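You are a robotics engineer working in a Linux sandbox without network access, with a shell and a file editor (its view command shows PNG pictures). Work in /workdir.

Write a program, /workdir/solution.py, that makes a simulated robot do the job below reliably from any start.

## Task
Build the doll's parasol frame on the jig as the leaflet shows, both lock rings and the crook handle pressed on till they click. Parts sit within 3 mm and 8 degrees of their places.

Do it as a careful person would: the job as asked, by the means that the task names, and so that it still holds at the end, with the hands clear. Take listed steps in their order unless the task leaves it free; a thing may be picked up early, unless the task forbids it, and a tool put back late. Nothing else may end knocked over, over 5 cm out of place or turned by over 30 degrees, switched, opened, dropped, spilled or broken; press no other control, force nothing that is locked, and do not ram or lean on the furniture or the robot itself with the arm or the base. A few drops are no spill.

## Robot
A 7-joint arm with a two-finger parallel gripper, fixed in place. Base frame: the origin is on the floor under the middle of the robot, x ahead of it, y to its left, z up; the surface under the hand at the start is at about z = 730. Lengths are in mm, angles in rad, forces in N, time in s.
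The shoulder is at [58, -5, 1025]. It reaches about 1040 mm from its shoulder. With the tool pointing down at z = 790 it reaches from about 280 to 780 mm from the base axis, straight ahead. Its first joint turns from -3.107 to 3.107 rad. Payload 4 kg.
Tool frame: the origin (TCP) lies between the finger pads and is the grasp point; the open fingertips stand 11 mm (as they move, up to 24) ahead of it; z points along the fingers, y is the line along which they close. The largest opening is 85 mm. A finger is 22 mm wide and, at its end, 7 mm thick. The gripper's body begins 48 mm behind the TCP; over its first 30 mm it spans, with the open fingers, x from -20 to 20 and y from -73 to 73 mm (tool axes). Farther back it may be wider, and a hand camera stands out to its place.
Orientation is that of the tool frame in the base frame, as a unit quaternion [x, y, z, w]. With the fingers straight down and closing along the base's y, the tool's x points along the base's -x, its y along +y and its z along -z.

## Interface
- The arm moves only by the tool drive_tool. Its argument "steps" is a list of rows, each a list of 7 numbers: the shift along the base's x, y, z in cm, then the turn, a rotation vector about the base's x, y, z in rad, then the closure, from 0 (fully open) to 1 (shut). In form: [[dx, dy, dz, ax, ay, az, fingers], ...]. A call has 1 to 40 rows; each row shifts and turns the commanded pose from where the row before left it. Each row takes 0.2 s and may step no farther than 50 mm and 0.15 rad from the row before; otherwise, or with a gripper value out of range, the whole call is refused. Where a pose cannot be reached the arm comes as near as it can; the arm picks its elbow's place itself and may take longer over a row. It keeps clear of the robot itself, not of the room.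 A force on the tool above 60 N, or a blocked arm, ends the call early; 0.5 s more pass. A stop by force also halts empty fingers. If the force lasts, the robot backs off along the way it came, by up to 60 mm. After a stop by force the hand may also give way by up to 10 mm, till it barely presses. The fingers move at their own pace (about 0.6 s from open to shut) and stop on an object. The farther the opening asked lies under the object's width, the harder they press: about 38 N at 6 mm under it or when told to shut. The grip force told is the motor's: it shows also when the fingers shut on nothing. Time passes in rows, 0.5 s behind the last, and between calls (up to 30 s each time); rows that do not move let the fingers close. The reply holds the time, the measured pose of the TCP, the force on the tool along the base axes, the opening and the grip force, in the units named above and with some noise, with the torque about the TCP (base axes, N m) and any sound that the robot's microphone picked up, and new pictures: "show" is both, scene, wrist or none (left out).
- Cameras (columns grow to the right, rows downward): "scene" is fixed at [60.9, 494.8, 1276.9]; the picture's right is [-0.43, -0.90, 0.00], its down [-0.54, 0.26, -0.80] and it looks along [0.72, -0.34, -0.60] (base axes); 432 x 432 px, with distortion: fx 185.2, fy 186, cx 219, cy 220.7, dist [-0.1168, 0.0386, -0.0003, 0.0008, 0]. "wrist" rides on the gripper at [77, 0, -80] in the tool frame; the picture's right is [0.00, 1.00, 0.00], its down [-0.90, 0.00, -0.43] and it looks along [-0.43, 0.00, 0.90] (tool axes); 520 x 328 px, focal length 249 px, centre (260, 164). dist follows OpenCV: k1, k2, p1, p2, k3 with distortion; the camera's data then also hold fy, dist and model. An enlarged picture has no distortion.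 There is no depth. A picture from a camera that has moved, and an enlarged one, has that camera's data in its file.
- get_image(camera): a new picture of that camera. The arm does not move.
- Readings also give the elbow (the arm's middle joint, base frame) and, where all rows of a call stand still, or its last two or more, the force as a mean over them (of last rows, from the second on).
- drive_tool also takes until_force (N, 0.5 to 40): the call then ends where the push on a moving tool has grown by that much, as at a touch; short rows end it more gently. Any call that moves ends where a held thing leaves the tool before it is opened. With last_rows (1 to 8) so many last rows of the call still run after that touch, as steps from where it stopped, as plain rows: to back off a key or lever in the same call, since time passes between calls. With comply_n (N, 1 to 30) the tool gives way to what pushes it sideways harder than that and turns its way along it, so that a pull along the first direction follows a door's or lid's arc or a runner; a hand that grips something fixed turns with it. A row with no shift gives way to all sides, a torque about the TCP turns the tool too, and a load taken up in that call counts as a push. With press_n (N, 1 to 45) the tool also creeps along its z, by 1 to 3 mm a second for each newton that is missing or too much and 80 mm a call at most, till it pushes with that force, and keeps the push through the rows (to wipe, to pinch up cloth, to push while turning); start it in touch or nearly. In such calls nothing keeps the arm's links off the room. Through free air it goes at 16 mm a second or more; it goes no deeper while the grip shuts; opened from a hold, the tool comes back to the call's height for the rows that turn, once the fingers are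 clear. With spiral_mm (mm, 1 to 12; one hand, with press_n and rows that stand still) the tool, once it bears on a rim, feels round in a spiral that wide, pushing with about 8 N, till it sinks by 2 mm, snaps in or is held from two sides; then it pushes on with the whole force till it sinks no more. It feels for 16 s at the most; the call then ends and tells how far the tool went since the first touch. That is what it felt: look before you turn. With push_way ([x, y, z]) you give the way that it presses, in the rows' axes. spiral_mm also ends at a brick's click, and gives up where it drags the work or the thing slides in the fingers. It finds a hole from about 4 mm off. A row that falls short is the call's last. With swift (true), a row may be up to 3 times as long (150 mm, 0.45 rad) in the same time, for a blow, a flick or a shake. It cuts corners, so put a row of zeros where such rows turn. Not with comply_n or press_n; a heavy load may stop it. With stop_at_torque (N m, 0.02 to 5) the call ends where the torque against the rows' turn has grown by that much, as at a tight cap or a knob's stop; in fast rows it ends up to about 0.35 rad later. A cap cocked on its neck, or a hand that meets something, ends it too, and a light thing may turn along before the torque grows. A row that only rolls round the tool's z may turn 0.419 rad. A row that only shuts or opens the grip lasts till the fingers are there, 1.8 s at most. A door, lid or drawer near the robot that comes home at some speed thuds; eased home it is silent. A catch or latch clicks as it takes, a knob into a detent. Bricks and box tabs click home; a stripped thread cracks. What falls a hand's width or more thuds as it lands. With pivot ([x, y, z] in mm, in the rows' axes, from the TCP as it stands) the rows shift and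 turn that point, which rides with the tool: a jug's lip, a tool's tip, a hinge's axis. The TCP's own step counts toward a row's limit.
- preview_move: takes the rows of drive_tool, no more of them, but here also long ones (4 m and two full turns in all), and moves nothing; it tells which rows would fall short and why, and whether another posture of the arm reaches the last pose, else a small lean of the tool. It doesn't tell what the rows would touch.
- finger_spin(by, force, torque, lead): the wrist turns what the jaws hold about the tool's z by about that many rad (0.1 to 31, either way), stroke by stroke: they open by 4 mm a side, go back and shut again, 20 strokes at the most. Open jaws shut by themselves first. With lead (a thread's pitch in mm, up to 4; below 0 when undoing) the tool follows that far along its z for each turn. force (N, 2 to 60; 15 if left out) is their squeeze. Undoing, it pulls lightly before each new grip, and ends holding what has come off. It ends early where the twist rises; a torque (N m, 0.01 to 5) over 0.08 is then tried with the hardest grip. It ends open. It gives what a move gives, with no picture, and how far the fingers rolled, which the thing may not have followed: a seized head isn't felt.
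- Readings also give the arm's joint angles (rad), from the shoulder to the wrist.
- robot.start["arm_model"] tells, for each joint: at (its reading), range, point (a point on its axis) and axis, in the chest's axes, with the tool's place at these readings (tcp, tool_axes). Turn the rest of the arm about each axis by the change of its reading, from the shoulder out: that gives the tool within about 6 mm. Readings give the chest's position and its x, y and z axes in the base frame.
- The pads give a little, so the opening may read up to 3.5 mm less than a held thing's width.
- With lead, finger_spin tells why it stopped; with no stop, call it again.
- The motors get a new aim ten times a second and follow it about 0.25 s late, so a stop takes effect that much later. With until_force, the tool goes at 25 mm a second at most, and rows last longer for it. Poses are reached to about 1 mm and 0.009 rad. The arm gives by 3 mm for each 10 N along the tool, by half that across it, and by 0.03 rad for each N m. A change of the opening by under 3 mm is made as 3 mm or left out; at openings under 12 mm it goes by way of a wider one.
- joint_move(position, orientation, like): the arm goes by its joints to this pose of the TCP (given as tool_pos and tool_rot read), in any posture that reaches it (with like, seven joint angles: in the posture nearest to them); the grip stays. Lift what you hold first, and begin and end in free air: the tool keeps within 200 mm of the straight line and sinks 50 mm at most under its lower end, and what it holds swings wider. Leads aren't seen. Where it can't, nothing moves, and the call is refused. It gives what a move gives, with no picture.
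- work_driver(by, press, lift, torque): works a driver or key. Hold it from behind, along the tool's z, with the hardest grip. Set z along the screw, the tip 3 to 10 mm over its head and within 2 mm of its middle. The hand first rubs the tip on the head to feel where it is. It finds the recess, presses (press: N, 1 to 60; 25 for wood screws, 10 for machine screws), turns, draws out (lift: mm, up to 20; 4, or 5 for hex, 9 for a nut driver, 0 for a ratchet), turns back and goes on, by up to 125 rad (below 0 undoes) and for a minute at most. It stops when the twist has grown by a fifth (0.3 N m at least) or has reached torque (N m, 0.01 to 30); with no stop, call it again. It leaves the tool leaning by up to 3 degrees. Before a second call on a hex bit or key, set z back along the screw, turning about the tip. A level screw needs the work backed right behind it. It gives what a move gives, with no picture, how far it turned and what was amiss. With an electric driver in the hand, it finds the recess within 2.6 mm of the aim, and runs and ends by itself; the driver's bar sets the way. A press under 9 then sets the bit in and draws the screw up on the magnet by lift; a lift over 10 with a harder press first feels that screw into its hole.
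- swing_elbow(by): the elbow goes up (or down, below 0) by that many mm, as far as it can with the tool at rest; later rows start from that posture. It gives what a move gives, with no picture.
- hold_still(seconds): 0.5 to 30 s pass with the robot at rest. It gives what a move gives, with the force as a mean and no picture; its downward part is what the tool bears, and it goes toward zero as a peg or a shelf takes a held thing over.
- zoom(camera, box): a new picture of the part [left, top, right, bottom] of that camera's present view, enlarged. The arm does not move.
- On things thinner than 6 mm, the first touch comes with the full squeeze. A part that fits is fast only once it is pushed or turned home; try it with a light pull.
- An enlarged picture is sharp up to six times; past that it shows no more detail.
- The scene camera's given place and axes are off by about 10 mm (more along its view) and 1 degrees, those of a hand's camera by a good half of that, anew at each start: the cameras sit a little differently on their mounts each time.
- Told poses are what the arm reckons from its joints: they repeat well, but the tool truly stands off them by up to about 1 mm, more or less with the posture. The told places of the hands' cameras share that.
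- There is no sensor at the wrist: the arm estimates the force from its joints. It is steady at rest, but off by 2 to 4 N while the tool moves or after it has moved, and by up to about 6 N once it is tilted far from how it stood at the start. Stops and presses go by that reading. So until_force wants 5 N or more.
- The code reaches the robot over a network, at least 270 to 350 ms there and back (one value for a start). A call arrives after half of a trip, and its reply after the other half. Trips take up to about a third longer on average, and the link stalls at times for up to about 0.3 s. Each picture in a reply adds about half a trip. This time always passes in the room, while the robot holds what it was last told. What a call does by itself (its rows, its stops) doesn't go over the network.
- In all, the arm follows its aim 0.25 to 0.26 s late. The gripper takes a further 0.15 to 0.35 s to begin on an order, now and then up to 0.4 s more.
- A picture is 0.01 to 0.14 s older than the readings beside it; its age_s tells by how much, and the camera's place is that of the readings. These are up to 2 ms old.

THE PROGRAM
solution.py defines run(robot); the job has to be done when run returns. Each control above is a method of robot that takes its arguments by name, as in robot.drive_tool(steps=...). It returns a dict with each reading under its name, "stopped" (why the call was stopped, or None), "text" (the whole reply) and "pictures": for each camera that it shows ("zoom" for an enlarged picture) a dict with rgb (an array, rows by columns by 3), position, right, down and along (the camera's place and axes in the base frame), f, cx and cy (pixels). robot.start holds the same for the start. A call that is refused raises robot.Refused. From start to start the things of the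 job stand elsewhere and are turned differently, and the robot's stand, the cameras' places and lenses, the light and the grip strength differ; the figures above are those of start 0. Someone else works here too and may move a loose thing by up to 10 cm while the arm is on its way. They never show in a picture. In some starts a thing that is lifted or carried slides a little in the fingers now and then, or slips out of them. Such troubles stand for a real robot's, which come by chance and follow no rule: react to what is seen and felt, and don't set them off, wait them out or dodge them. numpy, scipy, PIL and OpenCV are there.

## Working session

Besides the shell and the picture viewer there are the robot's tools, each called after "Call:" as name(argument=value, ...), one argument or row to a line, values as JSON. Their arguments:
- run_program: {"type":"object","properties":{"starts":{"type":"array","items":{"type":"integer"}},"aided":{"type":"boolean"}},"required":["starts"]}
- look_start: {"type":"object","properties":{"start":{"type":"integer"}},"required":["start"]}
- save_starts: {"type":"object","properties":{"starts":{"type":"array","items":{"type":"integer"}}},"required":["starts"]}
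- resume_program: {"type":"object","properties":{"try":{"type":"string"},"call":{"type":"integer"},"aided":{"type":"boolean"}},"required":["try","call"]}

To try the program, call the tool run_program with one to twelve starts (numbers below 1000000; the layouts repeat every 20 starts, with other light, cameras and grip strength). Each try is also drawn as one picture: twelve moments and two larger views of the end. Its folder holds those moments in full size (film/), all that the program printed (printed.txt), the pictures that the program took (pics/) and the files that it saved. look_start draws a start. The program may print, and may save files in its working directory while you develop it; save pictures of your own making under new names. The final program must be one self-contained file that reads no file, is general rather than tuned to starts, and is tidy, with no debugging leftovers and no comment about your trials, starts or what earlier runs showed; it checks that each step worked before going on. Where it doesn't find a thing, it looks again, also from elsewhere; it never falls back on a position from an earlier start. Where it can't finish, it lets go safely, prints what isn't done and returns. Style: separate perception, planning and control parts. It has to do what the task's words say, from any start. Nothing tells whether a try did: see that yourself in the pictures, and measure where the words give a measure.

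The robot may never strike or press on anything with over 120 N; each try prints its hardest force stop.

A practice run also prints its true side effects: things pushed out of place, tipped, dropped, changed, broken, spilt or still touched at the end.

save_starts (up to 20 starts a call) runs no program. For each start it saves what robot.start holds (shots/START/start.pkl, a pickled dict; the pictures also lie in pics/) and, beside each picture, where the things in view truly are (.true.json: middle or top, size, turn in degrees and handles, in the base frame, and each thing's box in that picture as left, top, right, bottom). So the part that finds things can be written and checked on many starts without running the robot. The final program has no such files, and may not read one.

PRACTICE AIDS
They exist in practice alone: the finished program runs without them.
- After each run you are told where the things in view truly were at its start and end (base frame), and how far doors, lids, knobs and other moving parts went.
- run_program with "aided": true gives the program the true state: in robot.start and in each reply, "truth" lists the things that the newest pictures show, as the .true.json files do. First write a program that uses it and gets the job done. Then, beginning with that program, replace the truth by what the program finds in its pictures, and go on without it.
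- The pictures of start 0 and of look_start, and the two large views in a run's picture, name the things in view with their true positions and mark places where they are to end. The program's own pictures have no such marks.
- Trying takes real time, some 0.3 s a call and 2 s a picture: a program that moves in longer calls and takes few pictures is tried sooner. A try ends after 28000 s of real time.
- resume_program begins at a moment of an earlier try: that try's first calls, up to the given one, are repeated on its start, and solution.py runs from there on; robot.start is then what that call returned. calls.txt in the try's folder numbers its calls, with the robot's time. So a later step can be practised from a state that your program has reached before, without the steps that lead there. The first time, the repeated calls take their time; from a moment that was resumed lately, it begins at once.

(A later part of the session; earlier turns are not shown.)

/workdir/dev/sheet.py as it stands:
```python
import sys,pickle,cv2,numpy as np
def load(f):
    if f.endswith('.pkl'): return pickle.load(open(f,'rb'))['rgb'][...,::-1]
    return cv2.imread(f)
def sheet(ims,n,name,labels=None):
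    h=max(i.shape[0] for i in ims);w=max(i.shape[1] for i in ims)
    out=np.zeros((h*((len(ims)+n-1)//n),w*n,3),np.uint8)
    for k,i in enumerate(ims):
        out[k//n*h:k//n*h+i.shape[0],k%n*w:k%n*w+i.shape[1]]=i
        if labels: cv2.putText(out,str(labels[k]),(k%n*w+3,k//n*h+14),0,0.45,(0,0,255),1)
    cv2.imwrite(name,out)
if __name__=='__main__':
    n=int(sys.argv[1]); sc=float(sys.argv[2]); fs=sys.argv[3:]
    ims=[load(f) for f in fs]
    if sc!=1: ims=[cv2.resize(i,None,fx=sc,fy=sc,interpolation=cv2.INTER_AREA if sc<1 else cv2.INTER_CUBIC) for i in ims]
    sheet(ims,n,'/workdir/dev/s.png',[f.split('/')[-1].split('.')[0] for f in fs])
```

```bash
cd /workdir; cat src/60_job.py
```

```text
# ======================================================================================
# Control: taking and placing parts
# ======================================================================================

LOCAL_SLACK = (0.5, 0.5, 0.3, 0, 0, 0)
TOUCH, LIGHT_TOUCH = 8.0, 5.0
ARM_STIFFNESS, PAD_GIVE = 1.8, 0.1  # N per mm, mm per N
REST_HEIGHT = 25.0
TOPPLING = 103 * DEG
DITHER = ((0, 0), (0, 0), (-1, 0), (1, 0), (0, 1), (0, -1))


class Handler(Scout):
    """Takes parts, measures how they sit in the hand, and sets them down."""

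    def __init__(self, arm):
        super().__init__(arm)
        self.grip, self.dithers = None, iter(())

    def lose(self, part, reason):
        """Forgets where the part is."""
        self.forget(part)
        return Setback(f"the {part.kind.name} {reason}")

    def check_hold(self):
        if self.held and (self.arm.slipped or self.arm.opening < max(self.grip.width - 4, 0.5 * self.grip.width)):
            raise self.lose(self.held, "slipped out of the fingers")

    def take(self, part, way):
        """Grips the part and gets it out from where it lies."""
        arm, grip = self.arm, way.grip
        arm.ask_opening(grip.opening)
        self.travel(way.path)
        part.pose = way.pose
        if not follow_up(part, arm.picture(apply(part.pose, part.shape.corners), 8), self.things()):
            raise self.lose(part, "isn't where it was")
        if apart(part.kind, part.pose, way.pose) > 4.5:
            self.recheck(part)
            raise Setback(f"the {part.kind.name} has shifted")
        hover, tool = approach(raised(part.pose @ grip.pose, -grip.sink))
        arm.move(hover, 10)
        if arm.drive(along([hover, tool], 5)[1:] + [tool], until_force=TOUCH) and gap(arm.pose, tool)[0] > 2 + 2 * grip.sink:
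            self.withdraw()
            raise self.lose(part, "or something near it was in the fingers' way")
        arm.squeeze(min(option.width for option in (grip, grip.settled) if option))
        grip = min(filter(None, (grip, grip.settled)), key=lambda option: abs(option.width - arm.opening))
        if abs(arm.opening - grip.width + 0.3) > 1.1 + 0.04 * grip.width:
            arm.set_opening(way.grip.opening)
            self.withdraw()
            raise self.lose(part, "doesn't sit in the fingers as it should")
        part.pose, part.in_hand = inverse(grip.pose), True
        self.grip, self.dithers = grip, iter(DITHER)
        for pose in shifted(arm.aim, way.exit)[1:]:
            arm.move(pose, 10)

    def drag(self, part):
        """Drags a part that can't be gripped to where there is more room, and sees how it lies there."""
        arm, way = self.arm, plan_drag(part, self.things(part), self.arm.joints, self.chart)
        if way is None:
            raise self.lose(part, "lies where it can't be gripped")
        hover, start, end = way.path
        arm.ask_opening(0)
        self.travel(way.path)
        arm.drive(along([hover, raised(start, -3)], 4)[1:], until_force=LIGHT_TOUCH)
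        arm.drive(along([arm.aim, end @ inverse(start) @ arm.aim], 4), press_n=LIGHT_TOUCH, push_way=[0, 0, -1], until_force=2 * TOUCH)
        arm.aim = arm.pose
        self.withdraw()
        part.pose = way.pose
        self.find_again(part, "isn't where it was dragged to")

    def find_again(self, part, reason):
        setback = self.lose(part, reason)
        if not self.identify(part.kind, apply(part.pose, part.kind.marks)):
            raise setback

    def sight(self, marks=()):
        """Measures how the part sits in the hand. Returns the jig as the same picture shows it."""
        part = self.held
        view = self.arm.picture(np.vstack([apply(self.arm.aim @ part.pose, part.shape.corners), *marks]), 4)
        part.pose = inverse(self.grip.pose)
        part.pose = follow_in_hand(part, view, self.things(), self.grip.width)
        self.grip = replace(self.grip, pose=inverse(part.pose))
        jig = Body(JIG.shape, self.jig.pose, LOCAL_SLACK)
        fit([view], [part, jig], self.things(self.jig), 1.2 * view.scale_at(view.tool[:3, 3]))
        return jig

    def way_down(self, poses, height):
        """How to lower the held part, as it now sits in the hand, into one of the poses."""
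        grip = Grip(inverse(self.held.pose), self.grip.width, 0, self.grip.play)
        return way_to_leave(poses, height, grip, Obstacles(self.things()), self.arm.joints)

    def lower(self, tool, tight=(), past=2.0):
        """Goes straight down past a tool pose until it feels a touch. Returns how high above the pose it ended."""
        heights = [self.arm.aim[2, 3] - tool[2, 3]]
        self.arm.move(raised(tool, heights[0]), 10)
        self.check_hold()
        while heights[-1] > -past:
            slow = any(-2 < heights[-1] - level < 6 for level in (*tight, 0))
            heights.append(max(heights[-1] - (1.3 if slow else 5), -past))
        self.arm.drive([raised(tool, height) for height in heights[1:]], until_force=TOUCH)
        self.check_hold()
        return self.arm.pose[2, 3] - tool[2, 3]

    def release(self, tool, pose):
        """Opens the fingers at this tool pose, where the part has the given pose, and draws them off."""
        part = self.held
        self.arm.drive(along([self.arm.aim, tool], 5)[1:] + [tool])
        self.arm.set_opening(self.grip.opening)
        part.pose, part.in_hand = pose, False

    def withdraw(self):
        """Draws the hand off: upwards or, if something is in that way, back along the fingers."""
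        arm, obstacles = self.arm, Obstacles(self.things())
        goals = approach(arm.aim)[0], arm.aim @ shift(z=-HOVER)
        arm.move(max(goals, key=lambda goal: obstacles.room_on(along([arm.aim, goal], 4), hand_bodies(arm.opening), 0)), 15)

    def resting_places(self, part):
        for poses, suits in resting_places(part.kind, self.chart, self.fixtures, self.things(part)):
            yield part.kind.with_twins(poses), suits

    def set_down(self, preferred=()):
        """Sets the held part down, in one of the preferred poses or where else it can be taken anew, and sees how it lies."""
        part = self.held
        for poses in itertools.chain([preferred], (poses for poses, _ in self.resting_places(part))):
            way = self.way_down(poses, REST_HEIGHT)
            if way:
                break
        else:
            self.let_go()
            raise Setback(f"the {part.kind.name} had no good place to rest")
        self.travel(way.path)
        self.sight()
        tool = way.pose @ inverse(part.pose)
        self.release(raised(tool, max(self.lower(tool), 0)), way.pose)
        self.withdraw()
        if min(tilt_of(way.pose @ twin) for twin in part.kind.twins) > 5 * DEG:
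            self.find_again(part, "isn't where it was set down")

    def rest_anew(self, pickup, places):
        """Moves a part to the first of these sets of resting places that it can be taken to, if there is one."""
        for poses, suits in places:
            way = pickup.way_to(poses, REST_HEIGHT, suits)
            if way:
                self.take(pickup.part, way)
                self.set_down(poses)
                return True
        return False

    def turn_over(self):
        """Lays the held ring down, then stands it on its edge, leaning so far that it falls on its other face."""
        ring = self.held
        self.set_down()
        others, leaning = self.things(ring), RING.resting(turn_y(-TOPPLING))
        places = [([place @ leaning for place in places], None) for places in free_places(self.chart, others, 3 * RING.radius)]
        self.rest_anew(Pickup(ring, others, self.arm.joints), places)

    def let_go(self):
        """Lays whatever the fingers hold on the bare table."""
        arm = self.arm
        places = next(iter(free_places(self.chart, self.things(), 50)), None)
        if places is None:
            raise Setback("there is no room on the table")
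        tools = [raised(place, 28) @ tool_axes(0) for place in places]
        tool = min(tools, key=lambda tool: easiest_posture(tool, arm.joints)[0])
        self.travel([raised(tool, 90), tool])
        arm.drive(along([arm.aim, tool], 4)[1:], until_force=TOUCH)
        arm.set_opening(arm.opening + 15)
        self.last_seen = arm.pose[:3, 3]
        if self.held:
            self.forget(self.held)
        self.withdraw()


# ======================================================================================
# The job
# ======================================================================================

ATTEMPTS = 8
SEATED, NEARLY_SEATED = 2.5, 4.5


@dataclass(eq=False)
class Step:
    """A part's place on the jig: how high above it the part is lined up, at which heights its way down gets tight,
    how far above it the part may stop and yet be got there, whether it must be pressed home till it clicks,
    and along how many ribs it may point."""
    kind: Kind
    place: np.ndarray
    height: float
    tight: tuple = ()
    leeway: float = SEATED
    clicks: bool = False
    directions: int = 1


def on_stick(kind, z, tight, gap_above=7.0, **manner):
    return Step(kind, shift(z=z), STICK_TOP + gap_above - z, tuple(level - z for level in tight), **manner)


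def spokes(kind, z, slope):
    return [Step(kind, turn_z(k * SIXTH) @ shift(PIN_RADIUS, 0, z) @ turn_y(slope), 22.0, (7,), NEARLY_SEATED) for k in range(6)]


LEAFLET_STEPS = [
    on_stick(NOTCH, 34, (200, 170)),
    *spokes(RIB, 44.5, 0.3 * DEG),
    on_stick(RING, 48.5, (58,), leeway=NEARLY_SEATED, clicks=True),
    on_stick(SLEEVE, 58, (200, 170)),
    on_stick(RUNNER, 80, (200, 170)),
    *spokes(STRETCHER, 90.5, 28 * DEG),
    on_stick(RING, 94.5, (124,), leeway=NEARLY_SEATED, clicks=True),
    on_stick(CUP, 160, (190,)),
    on_stick(COLLAR, 173, (200,), gap_above=14),
    on_stick(CROOK, 184, (200,), gap_above=20, leeway=10, clicks=True, directions=6),
]


class Builder(Handler):
    """Works through the leaflet's steps."""

    @property
    def left(self):
        return [step for step in LEAFLET_STEPS if step not in self.done]

    def loose(self, kind):
        """The parts of a kind that are still to be placed; first those that have strayed, as they may be in the way."""
        parts = [part for part in self.parts if part.kind is kind and part not in self.done.values()]
        return sorted(parts, key=lambda part: (not part.stray, norm(part.middle[:2] - SHOULDER[:2])))

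    def goals(self, step):
        """The poses in which a part fills the step's place, that of the leaflet first. A rod's pin follows its hub's slot."""
        goal = self.jig.pose @ step.place
        if isinstance(step.kind, Rod):
            hub = next(part for part in self.done.values() if part.kind is (NOTCH if step.kind is RIB else RUNNER))
            aside = PIN_RADIUS * wrap(yaw_of(hub.pose) - yaw_of(goal), SIXTH)
            goal = goal @ shift(y=aside) @ turn_z(-aside / (118 if step.kind is RIB else 84))
        return [goal @ turn_z(k * SIXTH) @ twin for k in range(step.directions) for twin in step.kind.twins]

    def fetch(self, step):
        """Takes a part for the step with a grip that lets it be put in its place, by way of other grips if need be."""
        for _ in range(5):
            parts = self.loose(step.kind)
            if not parts:
                raise Setback(f"no {step.kind.name} is to be seen")
            for part, play in itertools.product(parts, (12, 6)):
                pickup = Pickup(part, self.things(part), self.arm.joints, play)
                way = pickup.way_to(self.goals(step), step.height, lambda grip: grip.settled is None)
                if way:
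                    return self.take(part, way)
                if self.rest_anew(pickup, self.resting_places(part)):
                    break
            else:
                self.drag(parts[0])
        raise Setback(f"no good grip on the {step.kind.name} was found")

    def put(self, step):
        """Lines the held part up over its place and seats it there."""
        part, tracked = self.held, False
        marks = circle(140, 40, 6) if isinstance(step.kind, Rod) else circle(6, STICK_TOP - 12, 4)
        for dither in self.dithers:
            goals = self.goals(step)
            way = self.way_down(goals[:len(part.kind.twins)], step.height) or self.way_down(goals, step.height)
            if way is None:
                break
            self.travel(way.path)
            jig = self.sight([apply(self.jig.pose, marks)])
            offset = jig.pose @ inverse(self.jig.pose)
            tool = offset @ way.pose @ shift(*dither) @ inverse(part.pose)
            off, askew = gap(tool, way.path[1])
            if tracked or (jig.score > FIXTURE_SCORE and gap(jig.pose, self.jig.pose)[0] < 1.7):
                if off > 4 or askew > 3 * DEG:
                    continue
                if self.seat(step, tool, way.pose, self.grip.firm):
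                    return self.check_place(step, part, offset)
                self.back_out(step, tool)
            if not tracked:
                self.track_jig()
                tracked = True
        self.set_down()
        raise Setback(f"the {part.kind.name} wouldn't go into its place")

    def seat(self, step, tool, pose, firm):
        """Lowers the held part into its place, presses it home if it is to click and the grip is firm, and lets it go.
        A crook that is well on the stick is let go in any case: it lines itself up there, to be gripped anew."""
        arm, part = self.arm, self.held
        above = self.lower(tool, step.tight)
        if above > min(step.leeway, NEARLY_SEATED) and not isinstance(step.kind, Rod):
            tool = shift(*(arm.pose - tool)[:2, 3]) @ tool  # A chamfer may have led it aside: go on from there.
            above = self.lower(tool, step.tight)
        pressing = step.clicks and firm and above < NEARLY_SEATED
        home = self.press(tool) if pressing else not step.clicks
        if above > step.leeway or (step.kind is RING and not home):
            return False
        self.release(arm.aim if pressing else raised(tool, max(above - 0.5, 0)), pose)
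        if home:
            self.done[step], arm.clicked = part, False
        self.withdraw()
        if pressing and "pop" in arm.heard:
            raise self.lose(part, "has come off again")
        return True

    def back_out(self, step, tool):
        """Lifts a part that hasn't been seated. A lock ring looks the same either way up, but catches only one way;
        it is gripped anew first, since the press may have pushed the fingers down over the hub."""
        arm = self.arm
        upside_down = step.kind is RING and arm.pose[2, 3] < tool[2, 3] + 1.8
        if upside_down:
            arm.set_opening(self.grip.opening)
            arm.move(tool, 5)
            arm.squeeze(self.grip.width)
        arm.move(raised(arm.aim, (tool - arm.aim)[2, 3] + step.height), 10)
        if upside_down:
            self.turn_over()
            raise Setback("the lock ring went home without a click")

    def press(self, tool):
        """Pushes down, harder each time, until there has been a click. As the fingers may slide, they ease off where they end."""
        arm = self.arm
        for force in (27, 34, 40):
            depths = np.arange((tool - arm.aim)[2, 3] + 1, force / ARM_STIFFNESS + 3, 1.5)
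            arm.drive([raised(tool, -depth) for depth in depths], until_force=force)
            eased = raised(arm.pose, PAD_GIVE * max(arm.reply["force"][2], 0))
            arm.drive(along([arm.aim, eased], 5)[1:] + [eased])
            if arm.clicked:
                return True
            self.check_hold()
        return False

    def check_place(self, step, part, offset):
        there, pose = self.shows([self.arm.picture(apply(part.pose, part.shape.corners))], part, offset @ part.pose)
        if not (there or (step.clicks and step in self.done) or self.recheck(part)):
            raise Setback(f"the {part.kind.name} didn't stay in its place")
        if there and part.kind.turns > 1:
            part.pose = part.pose @ turn_z(wrap(yaw_of(pose) - yaw_of(part.pose)))

    def finish_in_place(self, step):
        """Sees whether parts have got to their places already, and presses one home that sits there but hasn't clicked."""
        for part in self.loose(step.kind):
            if not step.clicks:
                places = [other for other in self.left if other.kind is step.kind]
                self.done.update({other: part for other in places if apart(part.kind, part.pose, self.goals(other)[0]) < 3})
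            elif min(gap(part.pose, goal)[0] for goal in self.goals(step)) < 12:
                pickup = Pickup(part, self.things(part), self.arm.joints)
                way = pickup.way_to([part.pose @ twin for twin in part.kind.twins], 0, lambda grip: grip.firm)
                if way:
                    self.take(part, replace(way, exit=()))
                    pose = min(self.goals(step), key=lambda goal: gap(goal, way.pose)[1])
                    if self.seat(step, pose @ way.grip.pose, pose, True):
                        self.check_place(step, part, np.eye(4))
                return

    def inspect(self):
        """Makes sure that the rods which a lock ring is about to hold are all in their places."""
        step = self.left[0]
        self.review(self.track_jig())
        if self.left[0] is not step:
            raise Setback(f"a {self.left[0].kind.name} is out of its place")

    def advance(self):
        """Does the first step that isn't done."""
        if not self.left:
            return
        step = self.left[0]
        if not self.held and step.kind is RING:
            self.inspect()
        if not self.held:
            self.finish_in_place(step)
        if step not in self.done:
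            if not self.held:
                self.fetch(step)
            self.put(step)

    def look_in_place(self):
        """Sees whether a missing rod has fallen into the place that it was meant for."""
        for step in self.left[:1]:
            if isinstance(step.kind, Rod) and step.kind in self.missing():
                self.admit(self.examine(Part(step.kind.shape, self.goals(step)[0], kind=step.kind), True))

    def recover(self):
        """Gets clear after a setback, and finds what has gone missing."""
        arm = self.arm
        with contextlib.suppress(Setback):
            self.check_hold()
        caught = arm.gripping and not self.held
        if caught and Obstacles(self.things()).room_on([arm.pose], hand_bodies(arm.asked_opening)[:1], 4) < 4:
            arm.set_opening(self.grip.opening)  # The fingers may have shut on the stick, or on whatever else is there.
        if arm.aim[2, 3] < TABLE_Z + 300:
            arm.move(raised(arm.aim, 30), 10)
        if self.parts and not self.held:
            if arm.gripping and arm.opening > arm.asked_opening + 1.5:
                self.let_go()
            if self.last_seen is not None and norm((self.last_seen - self.jig.pose[:3, 3])[:2]) < 220:
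                self.track_jig()
                self.look_in_place()
            self.find_missing(self.last_seen)

    def persist(self, action):
        """Does something; after a setback, recovers and tries it again."""
        for attempt in range(ATTEMPTS):
            try:
                if attempt:
                    self.recover()
                return action()
            except Setback as setback:
                reason = setback
                print(f"Setback: {reason}")
        raise Impasse(reason)

    def build(self):
        self.persist(self.survey)
        for _ in range(2 * len(LEAFLET_STEPS)):
            self.persist(self.advance)

    def stand_clear(self):
        """Empties the hand and takes it away from all things."""
        with contextlib.suppress(Setback):
            self.check_hold()
        with contextlib.suppress(Setback):
            if self.held:
                self.let_go()
        with contextlib.suppress(Setback):
            self.arm.move(raised(self.arm.aim, 60))


def run(robot):
    builder = Builder(Arm(robot))
    try:
        builder.build()
    except Exception as reason:
        print(f"Stopped: {reason}")
    builder.stand_clear()
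    print("Not done: " + ", ".join(step.kind.name for step in builder.left) if builder.left else "The frame is built.")
```

```bash
cd /workdir; cat src/45_handling.py src/50_arm.py
```

```text
# ======================================================================================
# Planning: grips, the ways to and from the parts' places, and viewpoints
# ======================================================================================

HOVER, LIFT_OFF = 38.0, 3.0
STEEPEST = 62 * DEG
PAD_ROOM, BULK_ROOM = 0.6, 3.0


@dataclass
class Way:
    """How the hand takes or leaves a part that has this pose: its path down, the posture that it needs,
    and the shifts by which it gets the part out."""
    grip: Grip
    pose: np.ndarray
    path: list
    joints: np.ndarray
    cost: float
    exit: tuple = ()


def easiest_posture(tool, joints):
    """What it costs to hold the tool at this pose, coming from these joints, and the posture for it."""
    options = postures(tool) if tool[2, 2] < -np.cos(STEEPEST) else []
    if not len(options):
        return UNUSABLE, joints
    costs = strain(options, *forward(options)) + 0.2 * np.abs(options - joints).max(1)
    return costs.min(), options[costs.argmin()]


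def crowding(obstacles, path, opening):
    """What it costs to pass this near to the things around."""
    pads, bulk = hand_bodies(opening)
    poses = along(path, 6)[::-1]
    if obstacles.room_on(poses, [pads], 2, PAD_ROOM) < PAD_ROOM:
        return UNUSABLE
    room = obstacles.room_on(poses, [bulk], 14, BULK_ROOM)
    return UNUSABLE if room < BULK_ROOM else ((14 - room) / 8) ** 2


def cheapest(ways, extra_cost):
    """The best usable way; extra_cost is slow, and is asked only about ways that may still win."""
    best = None
    for way in sorted(ways, key=lambda way: way.cost):
        if way.cost >= (UNUSABLE if best is None else best.cost - 0.3):
            break
        way.cost += extra_cost(way)
        if way.cost < (UNUSABLE if best is None else best.cost):
            best = way
    return best


def approach(tool):
    """The path down to a grip, along the pads' faces."""
    across = tool[:3, 1]
    return [shift(*(HOVER * unit(UP - across * across[2]))) @ tool, tool]


def ways_at(poses, grip, joints, path_to):
    for pose in poses:
        tool = pose @ grip.pose
        cost, posture = easiest_posture(tool, joints)
        if cost < UNUSABLE:
            yield Way(grip, pose, path_to(tool), posture, cost + 6 * tool[2, 1] ** 2)


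def way_to_leave(poses, height, grip, others, joints):
    """The best way to lower a part, held with this grip, from that height into one of the poses."""
    def extra_cost(way):
        opened = crowding(others, approach(way.path[1]), grip.opening)
        if opened >= UNUSABLE or work_strain(way.path) >= UNUSABLE:
            return UNUSABLE
        return max(opened, crowding(others, way.path, grip.width))

    return cheapest(ways_at(poses, grip, joints, lambda tool: [raised(tool, height), tool]), extra_cost)


def shifted(pose, shifts):
    return [pose] + [shift(*step) @ pose for step in shifts]


def snag(part, obstacles, shifts):
    """How much deeper than at first a part gets into other things as it goes by these shifts."""
    itself = [Body(part.shape, np.eye(4))]
    start = raised(part.pose, LIFT_OFF)
    return max(obstacles.room_on([start], itself, 0) - obstacles.room_on(along(shifted(start, shifts), 4), itself, 0), 0)


def exits(part, obstacles):
    """The ways out for a part, with their costs: straight up or, if something lies over it, after a slide."""
    ways = [(snag(part, obstacles, [80 * UP]), 0, (HOVER * UP,))]
    if ways[0][0] > 0.7:
        slides = [length * heading(angle) for length in (8, 18, 32, 50) for angle in np.arange(0, 360, 30) * DEG]
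        slides += [side * length * part.pose[:3, 0] for length in (15, 35, 60) for side in (1, -1) if side * part.pose[2, 0] > -0.1]
        ways += [(snag(part, obstacles, [slide, slide + 80 * UP]), 1 + norm(slide) / 25,
                  (LIFT_OFF * UP, LIFT_OFF * UP + slide, HOVER * UP + slide)) for slide in slides]
    return sorted(((3 * depth + cost, shifts) for depth, cost, shifts in ways), key=lambda way: way[0])[:6]


class Pickup:
    """The ways to take a part from among the other things, worked out as they are needed."""

    def __init__(self, part, others, joints, play=12.0):
        self.part, self.itself, self.others, self.joints = part, Obstacles([part]), Obstacles(others), joints
        grips = [replace(grip, play=min(grip.play, play)) for grip in part.kind.grips_at(part.pose)]
        self.grips = sorted(grips, key=lambda grip: grip.cost)
        self.exits = exits(part, self.others)
        self.way_with = functools.cache(self._way_with)

    def _way_with(self, grip):
        def extra_cost(way):
            path = approach(raised(way.path[1], grip.sink))
            opened = crowding(self.others, path, grip.opening)
            if opened >= UNUSABLE or crowding(self.itself, way.path, grip.opening) >= UNUSABLE:
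                return UNUSABLE
            for cost, way.exit in self.exits:
                shut = crowding(self.others, shifted(path[1], way.exit)[::-1], grip.width)
                if shut < UNUSABLE and cost < self.exits[0][0] + 3:
                    return max(opened, shut) + cost - self.exits[0][0] + UNUSABLE * (work_strain(way.path) >= UNUSABLE)
            return UNUSABLE

        kind, pose = self.part.kind, self.part.pose
        level = pose if kind.turns else pose @ turn_z(bearing(pose[2]))
        poses = [pose] if isinstance(kind, Rod) else [level @ twin for twin in kind.twins]
        return cheapest(ways_at(poses, grip, self.joints, approach), extra_cost)

    def way_to(self, poses, height, suits=None):
        """The way to take the part, with a grip that suits, so that it can be lowered into one of the poses."""
        best, least, misses = None, UNUSABLE, 0
        levels = np.unique(np.round([pose[2] for pose in poses], 3).reshape(-1, 4), axis=0)
        for grip in filter(suits, self.grips):
            if grip.cost > least - 0.7 or misses > 40:
                break
            slants, pads = levels @ grip.pose[:, 2], apply(grip.pose, pads_shape(round(grip.opening)).corners)
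            lowest = (pads @ levels[:, :3].T + levels[:, 3]).min(0)
            if not np.any((slants < -np.cos(STEEPEST)) & (lowest > TABLE_Z + PAD_ROOM)):
                continue
            take = self.way_with(grip)
            leave = take and way_to_leave(poses, height, grip, self.others, take.joints)
            misses += take is not None and leave is None and len(poses) > 2
            if leave and grip.cost + take.cost + leave.cost < least:
                best, least = take, grip.cost + take.cost + leave.cost
        return best


def roomier(part, obstacles, chart):
    """The level shifts, with their costs, by which a part can slide to where taller things leave it more room."""
    points = apply(part.pose, skin(part.shape))
    tall = KDTree(obstacles.points[obstacles.points[:, 2] > points[:, 2].min() + 3, :2])

    def cramp(step):
        middle = part.middle + step
        return (np.sqrt(np.mean(np.maximum(40 - tall.query((points + step)[:, :2])[0], 0) ** 2)) / 2 + norm(step) / 40
                + max(90 - chart.inland(middle[None])[0], 0) / 8 + max(abs(norm((middle - SHOULDER)[:2]) - 490) - 150, 0) / 12)

    steps = [length * heading(angle) for length in (14, 28, 45, 70) for angle in np.arange(0, 360, 15) * DEG]
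    return list(itertools.islice(((cramp(step), step) for step in sorted(steps, key=cramp) if snag(part, obstacles, [step]) < 0.7), 8))


def plan_drag(part, others, joints, chart):
    """How the shut fingertips, pressed on a part, can drag it to where it has more room. The way's pose is where it ends."""
    obstacles, itself, points = Obstacles(others), Obstacles([part]), apply(part.pose, skin(part.shape))
    tops = [point for point, near in zip(points, KDTree(points[:, :2]).query_ball_point(points[:, :2], 12))
            if point[2] > points[near, 2].max() - 0.5]
    steps, ways = roomier(part, obstacles, chart), []
    for top, side, lean, aside in itertools.product(tops[::len(tops) // 8 + 1], np.arange(0, 360, 30) * DEG, (0, 25), (0, 4, -4)):
        tool = shift(*top) @ tool_axes(side, lean * DEG) @ shift(-10 * np.sign(lean), aside, -fingertip(0))
        cost, posture = easiest_posture(tool, joints)
        if cost < UNUSABLE and crowding(obstacles, [raised(tool, -1)], 0) + crowding(itself, [raised(tool, 3)], 0) < UNUSABLE:
            cost += lean / 12 + abs(aside) / 4 + norm((top - part.middle)[:2]) / 30
            ways += [Way(None, shift(*step) @ part.pose, [raised(tool, HOVER), tool, shift(*step) @ tool], posture, cost + cramp)
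                     for cramp, step in steps]

    def extra_cost(way):
        return crowding(obstacles, [*way.path, raised(way.path[-1], HOVER)], 0) + UNUSABLE * (work_strain(way.path) >= UNUSABLE)

    return cheapest(ways, extra_cost)


def free_places(chart, things, radius, half_length=0.0):
    """Sets of level poses, one for each yaw, that leave room on the bare table round a stretch of their x axes.
    They are well within reach and away from the table's edges; the first set is the best."""
    bare, places = chart.table.copy(), chart.places.reshape(-1, 2)
    for body in things:
        bare &= ~chart.footprint(apply(body.pose, body.shape.corners))
    rooms = cv2.distanceTransform(bare, cv2.DIST_L2, 5) * chart.cell
    places = places[(rooms.ravel() > radius) & (norm(places - SHOULDER[:2]) < 720)]
    remote = np.maximum(norm(places - SHOULDER[:2]) - 520, 0) + 3 * np.maximum(100 - chart.inland(places), 0)
    sets = [[], [], []]
    for yaw in np.arange(0, 360, 30) * DEG:
        room = np.min([chart.read(rooms, places + x * heading(yaw)[:2]) for x in np.linspace(-half_length, half_length, 7)], 0)
        cost = remote + 3 * np.maximum(radius + 40 - room, 0) + UNUSABLE * (room < radius)
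        for poses in sets:
            if cost.min(initial=UNUSABLE) < UNUSABLE:
                poses.append(level_pose([*places[cost.argmin()], TABLE_Z], yaw))
                cost[norm(places - poses[-1][:2, 3]) < 70] = UNUSABLE
    return list(filter(None, sets))


def overhangs(rod, slabs, things):
    """Poses in which a rod lies across a slab's edge with its plain end jutting out, rolled just so far that it
    falls upright when let go. Fingers that hold that end by the rod's top and bottom have room beside the slab."""
    poses, obstacles = [], Obstacles(things)
    bed = Shape().box((-8, rod.tip + 4), (-8, 8), (2, 25))
    for fixture, body in slabs:
        for start, end in zip(fixture.patch, np.roll(fixture.patch, -1, 0)):
            for point in np.linspace(start, end, int(norm(end - start) / 10))[2:-2]:
                place = body.pose @ level_pose(point + fixture.level * UP, bearing(end - start) - np.pi / 2) @ shift(25 - rod.tip)
                if 300 < norm(apply(place, rod.middle)[:2] - SHOULDER[:2]) < 660 and obstacles.room(bed, place, 2) > 1:
                    poses += [place @ shift(rod.middle[0]) @ rod.resting(turn_x(roll * DEG)) for roll in (40, -40)]
    return poses


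def resting_places(kind, chart, fixtures, things):
    """Sets of poses in which a part may be set down for a new grip, the more useful ones first.
    Each comes with a test of the grips that suit it, if not all do."""
    free = free_places(chart, things, 35, kind.radius) if isinstance(kind, Rod) else free_places(chart, things, kind.radius + 25)

    def on_table(attitudes, height=0.0):
        """A part that lies is easiest to set upright when its top points at the robot."""
        for places in free:
            poses = [raised(place, height) @ kind.resting(attitude) for place in places for attitude in attitudes]
            facing = [pose for pose in poses if pose[:2, 2] @ unit((SHOULDER - pose[:3, 3])[:2]) > 0.8]
            yield from ((some, None) for some in (facing, poses) if some)

    if isinstance(kind, Rod):
        obstacles = Obstacles([thing for thing in things if isinstance(thing, Part)])
        lanes = [fixtures[RACK].pose @ place for held, place in RACK.holds if held is kind]
        lanes = [lane for lane in lanes if obstacles.room(kind.shape, lane, 5) > 4]
        for lane in sorted(lanes, key=lambda lane: norm(lane[:2, 3] - SHOULDER[:2]))[:3]:
            yield [lane], lambda grip: grip.settled is None
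        yield from on_table([np.eye(4)], 2.0)
        slabs = [(fixture, fixtures[fixture]) for fixture in (BOARD, RACK)]
        yield overhangs(kind, slabs, things), lambda grip: grip.pose[0, 3] > kind.tip - 25
        yield from on_table([turn_x(roll * DEG) for roll in (90, -90, 135, -135)], 3.0)
    elif kind is CROOK:
        for height in (0.0, 6.0):
            yield from on_table([turn_x(np.pi / 2), turn_x(-np.pi / 2)], height)
        yield from on_table([turn_x(roll * DEG) @ turn_z(spin * DEG) for roll in (90, -90) for spin in (50, -50)], 4.0)
    else:
        safe_tilt = 0.6 * np.arctan2(kind.shape.corners[:, 0].max(), kind.middle[2])
        for tilt, height in ((0, 0.0), (0, 6.0), (safe_tilt, 5.0), (np.pi / 2, 0.0)):
            yield from on_table([turn_y(-tilt), turn_x(tilt)][:1 + (kind.turns > 0 and tilt > 0)], height)


def viewpoint(point, distance, side, elevation):
    """The tool's pose that shows the point from that side, a little above the fingers."""
    eye = point + distance * (heading(side) * np.cos(elevation) + UP * np.sin(elevation))
    axes = tool_axes(side, 76 * DEG - elevation)
    return shift(*(eye - apply(axes, NOMINAL_MOUNT[:3, 3]))) @ axes


def plan_view(point, distance, elevation, obstacles, joints, carried, side=None, avoid=()):
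    """A free viewpoint that the arm gets to easily: near the given side, and away from the sides to avoid."""
    ways = []
    for azimuth, slant, farther in itertools.product(np.arange(0, 360, 15) * DEG, (0, 15, -15), (1, 1.25, 1.6)):
        tool = viewpoint(point, farther * distance, azimuth, elevation + slant * DEG)
        cost = abs(slant) / 15 + 12 * (farther - 1) + sum(6 * max(0, 1 - abs(wrap(azimuth - other)) / 1.5) for other in avoid)
        ways.append(Way(None, tool, [tool], joints, cost + (0 if side is None else 4 * wrap(azimuth - side) ** 2)))

    def extra_cost(way):
        cost, eye = easiest_posture(way.pose, joints)[0], apply(way.pose, NOMINAL_MOUNT[:3, 3])
        if cost >= UNUSABLE or obstacles.room_on(way.path, carried, 21, 20) < 20:
            return UNUSABLE
        sight = point + np.linspace(0.2, 1, 25)[:, None] * (eye - point)
        return cost + 1.5 * any(body.shape.clearance(apply(inverse(body.pose), sight), 15).min() < 12 for body in obstacles.bodies)

    best = cheapest(ways, extra_cost)
    return best and best.pose


# ======================================================================================
# Control: the arm, its gripper and its camera
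# ======================================================================================

class Setback(Exception):
    """A step did not go as planned; it may be tried again."""


class Impasse(Exception):
    """The job can't go on."""


class Arm:
    """Keeps the latest readings, the commanded pose (aim), and whether a push fit has been heard to click home."""

    def __init__(self, robot):
        self.robot = robot
        self.lens = Lens()
        self.asked_opening, self.gripping = MAX_OPENING, False
        self.clicked = False
        self._note(robot.start)
        self.aim = self.pose
        self.lens.note(self.pose, robot.start["pictures"]["wrist"])

    def _note(self, reply):
        self.reply = reply
        self.pose = shift(*reply["tool_pos"])
        self.pose[:3, :3] = Rotation.from_quat(reply["tool_rot"]).as_matrix()
        self.joints = np.array(reply["joint angles"], float)
        self.opening = float(reply["width"])
        self.heard = re.findall(r"\w+", " ".join(re.findall(r"^heard:(.*)", reply.get("text", ""), re.MULTILINE)))
        for sound in self.heard:
            self.clicked = sound in ("snap", "click") or (self.clicked and sound != "pop")
        self.slipped = "left the tool" in (reply.get("stopped") or "")

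    def _call(self, control, **arguments):
        try:
            self._note(control(**arguments))
        except self.robot.Refused as refusal:
            raise Setback(f"the robot refused a move: {refusal}") from None

    def drive(self, path, **options):
        """Drives a row to each pose of the path. Returns why it stopped short, if it did."""
        closure = float(1 - self.asked_opening / MAX_OPENING)
        for first in range(0, len(path), 40):
            rows, last = [], self.aim
            for pose in path[first:first + 40]:
                turning = rotation_vector(pose[:3, :3] @ last[:3, :3].T)
                rows.append([*map(float, (pose[:3, 3] - last[:3, 3]) / 10), *map(float, turning), closure])
                last = pose
            self._call(self.robot.drive_tool, steps=rows, **options)
            if self.reply["stopped"] or "out of reach" in self.reply["text"]:
                self.aim = self.pose
                return self.reply["stopped"] or "out of reach"
            self.aim = last
        return None

    def move(self, goal, row_shift=ROW_SHIFT):
        """Goes straight to a pose through free air."""
        stopped = self.drive(stretch(self.aim, goal, row_shift))
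        if stopped:
            raise Setback(f"the arm stopped on its way: {stopped}")

    def follow(self, route):
        """Goes along a route. Tells whether it got through; it doesn't if the robot refuses the change of posture."""
        stopped = self.drive(route.first)
        if route.swap and not stopped:
            pose, like = route.swap
            quaternion = Rotation.from_matrix(pose[:3, :3]).as_quat()
            try:
                self._note(self.robot.joint_move(position=pose[:3, 3].tolist(), orientation=quaternion.tolist(), like=like.tolist()))
            except self.robot.Refused:
                return False
            stopped = self.reply["stopped"]
            self.aim = self.pose if stopped else pose
            stopped = stopped or self.drive(route.last)
        if stopped:
            raise Setback(f"the arm stopped on its way: {stopped}")
        return True

    def centre_elbow(self, allowed):
        """Swings the elbow up if it stands farther out to a side than allowed."""
        if elbow_offset(*forward(self.joints[None])[::2])[0] > allowed:
            self._call(self.robot.swing_elbow, by=300)

    def ask_opening(self, opening):
        """Has the fingers go to this opening during the next rows."""
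        self.asked_opening, self.gripping = min(opening, MAX_OPENING), False

    def set_opening(self, opening):
        self.ask_opening(opening)
        self.drive([self.aim])

    def squeeze(self, width):
        """Grips a thing of this width with full force, yet so that the fingers won't shut far should it slip out."""
        self.set_opening(max(width - 9, 0))
        self.gripping = True

    def picture(self, points=None, margin=6.0):
        """A picture from the hand's camera, enlarged to show these points with a margin (mm) round them."""
        box = None if points is None else self._box(np.atleast_2d(points), margin)
        reply = self.robot.get_image(camera="wrist") if box is None else self.robot.zoom(camera="wrist", box=box)
        picture = reply["pictures"]["wrist" if box is None else "zoom"]
        self.lens.note(self.pose, picture)
        view = View(picture, self.lens, self.opening)
        drift = twist_between(self.aim, view.tool)
        if norm(drift[:3]) < 3:
            self.aim = nudged(self.aim, 0.5 * drift)
        return view

    def _box(self, points, margin):
        whole = self.robot.start["pictures"]["wrist"]
        size = np.array(whole["rgb"].shape[1::-1], float)
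        local = apply(inverse(self.aim @ self.lens.told @ self.lens.pose), points)
        depth = np.maximum(local[:, 2:], 30)
        pixels = [whole["cx"], whole["cy"]] + whole["f"] * local[:, :2] / depth
        low = np.clip((pixels - margin * whole["f"] / depth).min(0), 0, size)
        high = np.clip((pixels + margin * whole["f"] / depth).max(0), 0, size)
        share = max(((high - low) / size).max() / 1.1, 1 / 6.6)
        if share > 0.85:
            return None
        corner = np.clip((low + high - share * size) / 2, 0, (1 - share) * size)
        return [int(value) for value in (*corner, *(corner + share * size))]
```

```bash
cd /workdir; cat dev/routes.py; cat dev/ed.sh; cat dev/devlib.py | head -60; cat dev/hooks.py
```

```text
"""re-plans recorded rod carries"""
from devlib import *
import re
def cases(runs):
    for r in sorted(sum([glob.glob('/workdir/runs/%s*'%a) for a in runs],[])):
        run=r.split('/')[-1]; L=open(r+'/log.txt').read().split('\n'); pics=[]; take=None
        for l in L:
            m=re.match(r'\s+pic(\d+) .* q \[(.*)\]',l)
            if m: pics.append((int(m.group(1)),np.array(m.group(2).split(),float)))
            if re.match(r'fit\d+ take (rib|stretcher) True',l): take=pics[-1]; top=0
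            if 'PRINT' in l: take=None
            m=re.search(r'drive_tool\d+ up(\d+)',l)
            if m and take: top=max(top,int(m.group(1)))
            if re.match(r'fit\d+ sight',l) and take:
                if top>70: yield run,take,pics[-1],top
                take=None
charts={}
for run,(n0,q0),(n1,q1),top in cases(sys.argv[1:]):
    v0,W0=load_pic(run,n0); v1,W1=load_pic(run,n1)
    if run not in charts: charts={run:Chart([load_pic(run,k,v0.lens)[0] for k in range(1,12)],*WORKSPACE)}; charts[run].inland(np.zeros((1,3)))
    held=[b for b in W1 if b.in_hand][0]; things=[b for b in W1 if not b.in_hand]
    start=v0.tool; goal=v1.tool; q=track(q0[None],[start])[0][0]
    work=[goal,raised(goal,-22)]
    t=time.process_time()
    R=RoutePlanner(start,q,work,Obstacles(things),hand_bodies(5)+[held],charts[run]).best(True)
    P=np.array([p[:3,3] for p in [start,*R.first,*R.last]]) if R else None
    print(run,n0,held.kind.name,'was',top,'goal',goal[:3,3].round(),'->',R and 'top %.0f rows %d swap %s'%(P[:,2].max()-730,len(P),bool(R.swap)),'cpu %.1f'%(time.process_time()-t),flush=True)
#!/bin/bash
# ed.sh < script : runs an edit script with the helpers
cd /workdir/dev && (echo "from ed import *"; cat) > /tmp/e.py && PYTHONPATH=/workdir/dev python3 /tmp/e.py
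import sys,glob,pickle,json,os,time
sys.path.insert(0,'/workdir/dev')
from sheet import sheet
for _f in sorted(glob.glob('/workdir/src/*.py')):
    exec(compile(open(_f).read(),_f,'exec'),globals())
np.set_printoptions(precision=2,suppress=True,linewidth=170)
def overlay(v,bodies,others=(),scale=1,spacing=4,gamma=0.75,crop=None):
    im=(255*(v.rgb[...,::-1]/255.)**gamma).astype(np.uint8)
    im=cv2.resize(im,None,fx=scale,fy=scale,interpolation=cv2.INTER_CUBIC); allpx=[]
    for b in bodies:
        pts,px,n=v.edge_samples(b,[*bodies,*others],spacing)
        if not len(pts): continue
        allpx.append(px)
        w,s=v.steps(px,n,3); ok=(s*np.exp(-0.5*w**2)).max(1)>0.3
        for p,o in zip(px,ok):
            q=np.round((p+0.5)*scale-0.5).astype(int)
            im[max(q[1],0):q[1]+1+(scale>1),max(q[0],0):q[0]+1+(scale>1)]=(0,255,0) if o else (255,0,255)
    if crop and allpx:
        c=(np.vstack(allpx).min(0)+np.vstack(allpx).max(0))/2*scale; h=np.array(crop)//2
        c=np.clip(c,h,np.maximum(np.array(im.shape[1::-1])-h,h)).astype(int); im=im[c[1]-h[1]:c[1]+h[1],c[0]-h[0]:c[0]+h[0]]
    return im
SH={f.name:f.shape for f in FIXTURES}
KI={k.name.replace(' ',''):k for k in (NOTCH,RUNNER,RING,SLEEVE,CUP,COLLAR,CROOK,RIB,STRETCHER)}
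def raw_pic(run,n):
    d=pickle.load(open(glob.glob('/workdir/runs/%s/v%03d.pkl'%(run,n))[0],'rb')); d['rgb']=cv2.imdecode(d['png'],1); return d
_TONE={}
def lens_of(run,d):
    L=Lens()
    if 'lens' in d: L.pose,L.told_places,L.table_tone=d['lens'][0],[d['lens'][1]],d['lens'][2]
    else: L.pose,L.told_places=inverse(NOMINAL_MOUNT)@d['mount'],[np.zeros(6)]
    if L.table_tone is None:
        if run not in _TONE:
            L.balance([View(raw_pic(run,k),L,85) for k in range(1,8) if glob.glob('/workdir/runs/%s/v%03d.pkl'%(run,k))]); _TONE[run]=L.table_tone
        L.table_tone=_TONE[run]
    return L
def load_pic(run,n,lens=None):
    """view and the world as believed when it was taken"""
    d=raw_pic(run,n); v=View(d,lens or lens_of(run,d),d['width']); v.raw=d
    W=[Body(SH[a],p) if a in SH else Part(KI[a].shape,p,in_hand=h,kind=KI[a]) for a,p,h,pl in d['state']]
    return v,W
def D6(a,b): return twist_between(a,b)*[1,1,1,57.3,57.3,57.3]


# ---------------- dev hooks ----------------
import pickle, time, sys
np.set_printoptions(precision=2, suppress=True, linewidth=200)
_log = open('log.txt', 'a', buffering=1)
def dlog(*a): _log.write(' '.join(map(str, a)) + '\n')
def D6(a, b): return twist_between(a, b) * [1, 1, 1, 57.3, 57.3, 57.3]
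class Spy:
    def __init__(s, robot): s._r = robot; s.n = 0; s.t = 0; s.truth = None
    def __getattr__(s, name):
        f = getattr(s._r, name)
        if name in ('start', 'Refused'): return f
        def g(**kw):
            r = f(**kw); s.n += 1
            s.truth = r.get('truth')
            if 'tool_pos' in r:
                known = ('time', 'tool_pos', 'tool_rot', 'force', 'moment', 'width', 'gripper_force', 'joint angles', 'elbow', 'chest', 'stopped in')
                extra = [l for l in r['text'].split('\n') if l and not l.startswith(known) and not l.startswith(('truth', 'joints allow', 'mean force'))]
                st = kw.get('steps'); s.t = r['time']
                top = ' up%.0f' % (10 * np.cumsum(np.array(st)[:, 2]).max()) if st else ''
                dlog('  #%d %.1fs %s%s%s %s pos %s F %s w %.1f %s %s' % (s.n, r['time'], name, len(st) if st else '', top, {k: v for k, v in kw.items() if k not in ('steps', 'position', 'orientation', 'like')} or '', np.array(r['tool_pos']), np.array(r['force']), r['width'], (r['stopped'] or '').split(';')[0], ' | '.join(extra)[:200]))
            return r
        return g
_fit = fit; _nfit = [0]
def _name(b):
    if getattr(b, 'kind', None): return b.kind.name.replace(' ', '')
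    return {id(f.shape): f.name.replace(' ', '') for f in [*FIXTURES, *KIT]}.get(id(b.shape), 'body')
def _draw(v, bodies, others):
    im = (255 * (v.rgb[..., ::-1] / 255.) ** 0.75).astype(np.uint8).copy()
    for b in bodies:
        pts, px, n = v.edge_samples(b, [*bodies, *others], 4)
        if not len(pts): continue
        w, s = v.steps(px, n, 3); ok = (s * np.exp(-0.5 * w ** 2)).max(1) > 0.3
        for p, o in zip(np.round(px).astype(int), ok): im[p[1], p[0]] = (0, 255, 0) if o else (255, 0, 255)
    return im
def _save(views, bodies, others, caller):
    for k, v in enumerate(views):
        cv2.imwrite('f%03d%s_%s_%s.jpg' % (_nfit[0], 'abcdefghijklmnop'[k] if len(views) > 1 else '', caller, _name(bodies[0])), _draw(v, bodies, [o for o in others if o not in bodies]), [1, 92])
def fit(views, bodies, others=(), *a, **kw):
    caller = sys._getframe(1).f_code.co_name
    before = [b.pose for b in bodies]; out = _fit(views, bodies, others, *a, **kw)
    if caller in ('best_fit', 'judge', 'follow_in_hand'): return out
    _nfit[0] += 1
    dlog('fit%d %s' % (_nfit[0], caller), *['%s %.2f d %s' % (_name(b), b.score, D6(p, b.pose)) for b, p in zip(bodies, before)])
    if caller == 'sight': dlog('    in hand off grip', D6(inverse(BUILDER[0].grip.pose), bodies[0].pose))
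    if kw.get('lens_slack') is not None: dlog('  lens', D6(np.eye(4), views[0].lens.pose), 'told', D6(NOMINAL_MOUNT, views[0].lens.told))
    _save(views, bodies, others, caller)
    return out
_judge = judge; _trials = []
def judge(part, views, others, reach):
    caller = sys._getframe(1).f_code.co_name; before = part.pose
    w = _judge(part, views, others, reach)
    if caller in ('best_trial', 'follow_up'): _trials.append((w, part)); return w
    if caller == 'shows': caller = sys._getframe(2).f_code.co_name
    _nfit[0] += 1
    dlog('fit%d %s %s worth %.2f edge %.2f d %s' % (_nfit[0], caller, _name(part), w, part.score, D6(before, part.pose)))
    if caller != 'review' or w < 0.7: _save(views, [part], others, caller)
    return w
_locate = locate
def locate(kind, views, place, others):
    _trials.clear(); t = time.process_time(); p = _locate(kind, views, place, others); _nfit[0] += 1
    _trials.sort(key=lambda t: -t[0]); b = p or _trials[0][1]
    dlog('fit%d locate %s %s mid %s up %s cpu %.1f |' % (_nfit[0], kind.name, 'FOUND' if p else 'none', b.middle, b.pose[2, :3], time.process_time() - t), *['%.2f/%.2f/%.0f%s' % (w, t.score, apart(kind, t.pose, b.pose), '*' * (t is p)) for w, t in _trials[:6]])
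    _save(views, [b], others, 'locate')
    return p
_follow_up = follow_up
def follow_up(part, view, others):
    _trials.clear(); before = part.pose; ok = _follow_up(part, view, others); _nfit[0] += 1
    dlog('fit%d take %s %s d %s |' % (_nfit[0], _name(part), ok, D6(before, part.pose)), *['%.2f' % w for w, t in _trials])
    _save([view], [part], others, 'take')
    return ok
_polish = polish
def polish(part, views, others):
    _trials.clear(); t = time.process_time(); p = _polish(part, views, others); _nfit[0] += 1
    _trials.sort(key=lambda t: -t[0]); b = p or _trials[0][1]
    dlog('fit%d polish %s %s mid %s up %s moved %.0f cpu %.1f |' % (_nfit[0], part.kind.name, 'FOUND' if p else 'none', b.middle, b.pose[2, :3], apart(b.kind, b.pose, part.pose), time.process_time() - t), *['%.2f/%.2f' % (w, t.score) for w, t in _trials[:1]], 'rival', *['%.2f/%.0f' % (w, apart(b.kind, t.pose, b.pose)) for w, t in _trials if apart(b.kind, t.pose, b.pose) > 3][:2])
    _save(views, [b], others, 'polish')
    return p
_best_fit = best_fit
def best_fit(views, body, poses, others, reach):
    caller = sys._getframe(1).f_code.co_name
    T = _best_fit(views, body, poses, others, reach)
    dlog('  best %s %s %.2f d %s |' % (caller, _name(body), body.score, D6(poses[len(poses) // 2 if len(poses) > 9 else 0], body.pose)), *['%.2f' % t.score for t in T[:6]])
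    return T
_picture = Arm.picture; _npic = [0]
def _pic(self, *a, **kw):
    aim = self.aim; v = _picture(self, *a, **kw); _npic[0] += 1
    dlog('  pic%d #%d zoom %.1f view-aim %s q %s' % (_npic[0], self.robot.n, v.focal / 249.1, v.tool[:3, 3] - aim[:3, 3], self.joints))
    B = BUILDER[0]; done = {id(p): LEAFLET_STEPS.index(s) for s, p in B.done.items()}
    state = [(_name(b), b.pose, b.in_hand, done.get(id(b))) for b in [*B.fixtures.values(), *B.parts]]
    cam = v.tool @ v.mount; L = self.lens
    pickle.dump(dict(png=cv2.imencode('.png', v.rgb)[1], f=v.focal, cx=v.centre[0], cy=v.centre[1], position=cam[:3, 3], right=cam[:3, 0], down=cam[:3, 1], along=cam[:3, 2], width=self.opening, lens=(L.pose, np.median(L.told_places, 0), L.table_tone), state=state, call=self.robot.n, truth=self.robot.truth, grip=B.grip and (B.grip.pose, B.grip.width, B.grip.play), asked=self.asked_opening), open('v%03d.pkl' % _npic[0], 'wb'))
    return v
Arm.picture = _pic
BUILDER = [None]
_init = Builder.__init__
def _binit(self, arm):
    BUILDER[0] = self; arm.robot = Spy(arm.robot); _init(self, arm)
Builder.__init__ = _binit
def _wrap(cls, name, describe):
    f = getattr(cls, name)
    def g(self, *a, **kw):
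        t = time.process_time(); d = describe(self, *a, **kw)
        if d is not None: dlog('>> %s %s' % (name, d))
        try: r = f(self, *a, **kw)
        except Exception as e:
            if not hasattr(e, 'told'): e.told = dlog('!! %s: %s' % (name, e if isinstance(e, (Setback, Impasse)) else __import__('traceback').format_exc()))
            raise
        if name in ('lower', 'press'): dlog('<< %s ended %.1f %s' % (name, r, self.arm.clicked))
        if name == 'advance' and d: dlog('<< advance cpu %.1f' % (time.process_time() - t))
        return r
    setattr(cls, name, g)
def _grip(g): return 'w %.1f at %s z %s cost %.1f%s' % (g.width, g.pose[:3, 3].round(), g.pose[:3, 2], g.cost, ' askew' * bool(g.settled))
_wrap(Builder, 'advance', lambda s: '========== %d %s' % (LEAFLET_STEPS.index(s.left[0]), s.left[0].kind.name) if s.left else None)
_wrap(Builder, 'take', lambda s, p, w, **k: '%s at %s up %s %s waycost %.1f%s' % (p.kind.name, p.middle.round(), p.pose[2, :3], _grip(w.grip), w.cost, ' EXIT %s' % w.exit[1].round() if len(w.exit) > 1 else ''))
for _n in ('set_down', 'recover', 'overview', 'inspect', 'let_go', 'track_jig', 'recheck', 'drag', 'turn_over'): _wrap(Builder, _n, lambda s, *a, **k: '')
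for _n in ('lower', 'press', 'put'): _wrap(Builder, _n, lambda s, *a, **k: None)
_wrap(Builder, 'release', lambda s, t, p: 'at %s up %s tool z %s' % (p[:3, 3].round(), p[2, :3], t[:3, 2]))
_wrap(Builder, 'identify', lambda s, k, p: '%s %s' % (k.name, p.round().tolist()))
_wrap(Builder, 'forget', lambda s, p: '%s %s' % (p.kind.name, p.middle.round()))
_print = print
def print(*a): dlog('PRINT', *a); _print(*[str(x).replace('Setback: ', '').replace('the arm stopped on its way: ', '')[:60] for x in a])
```

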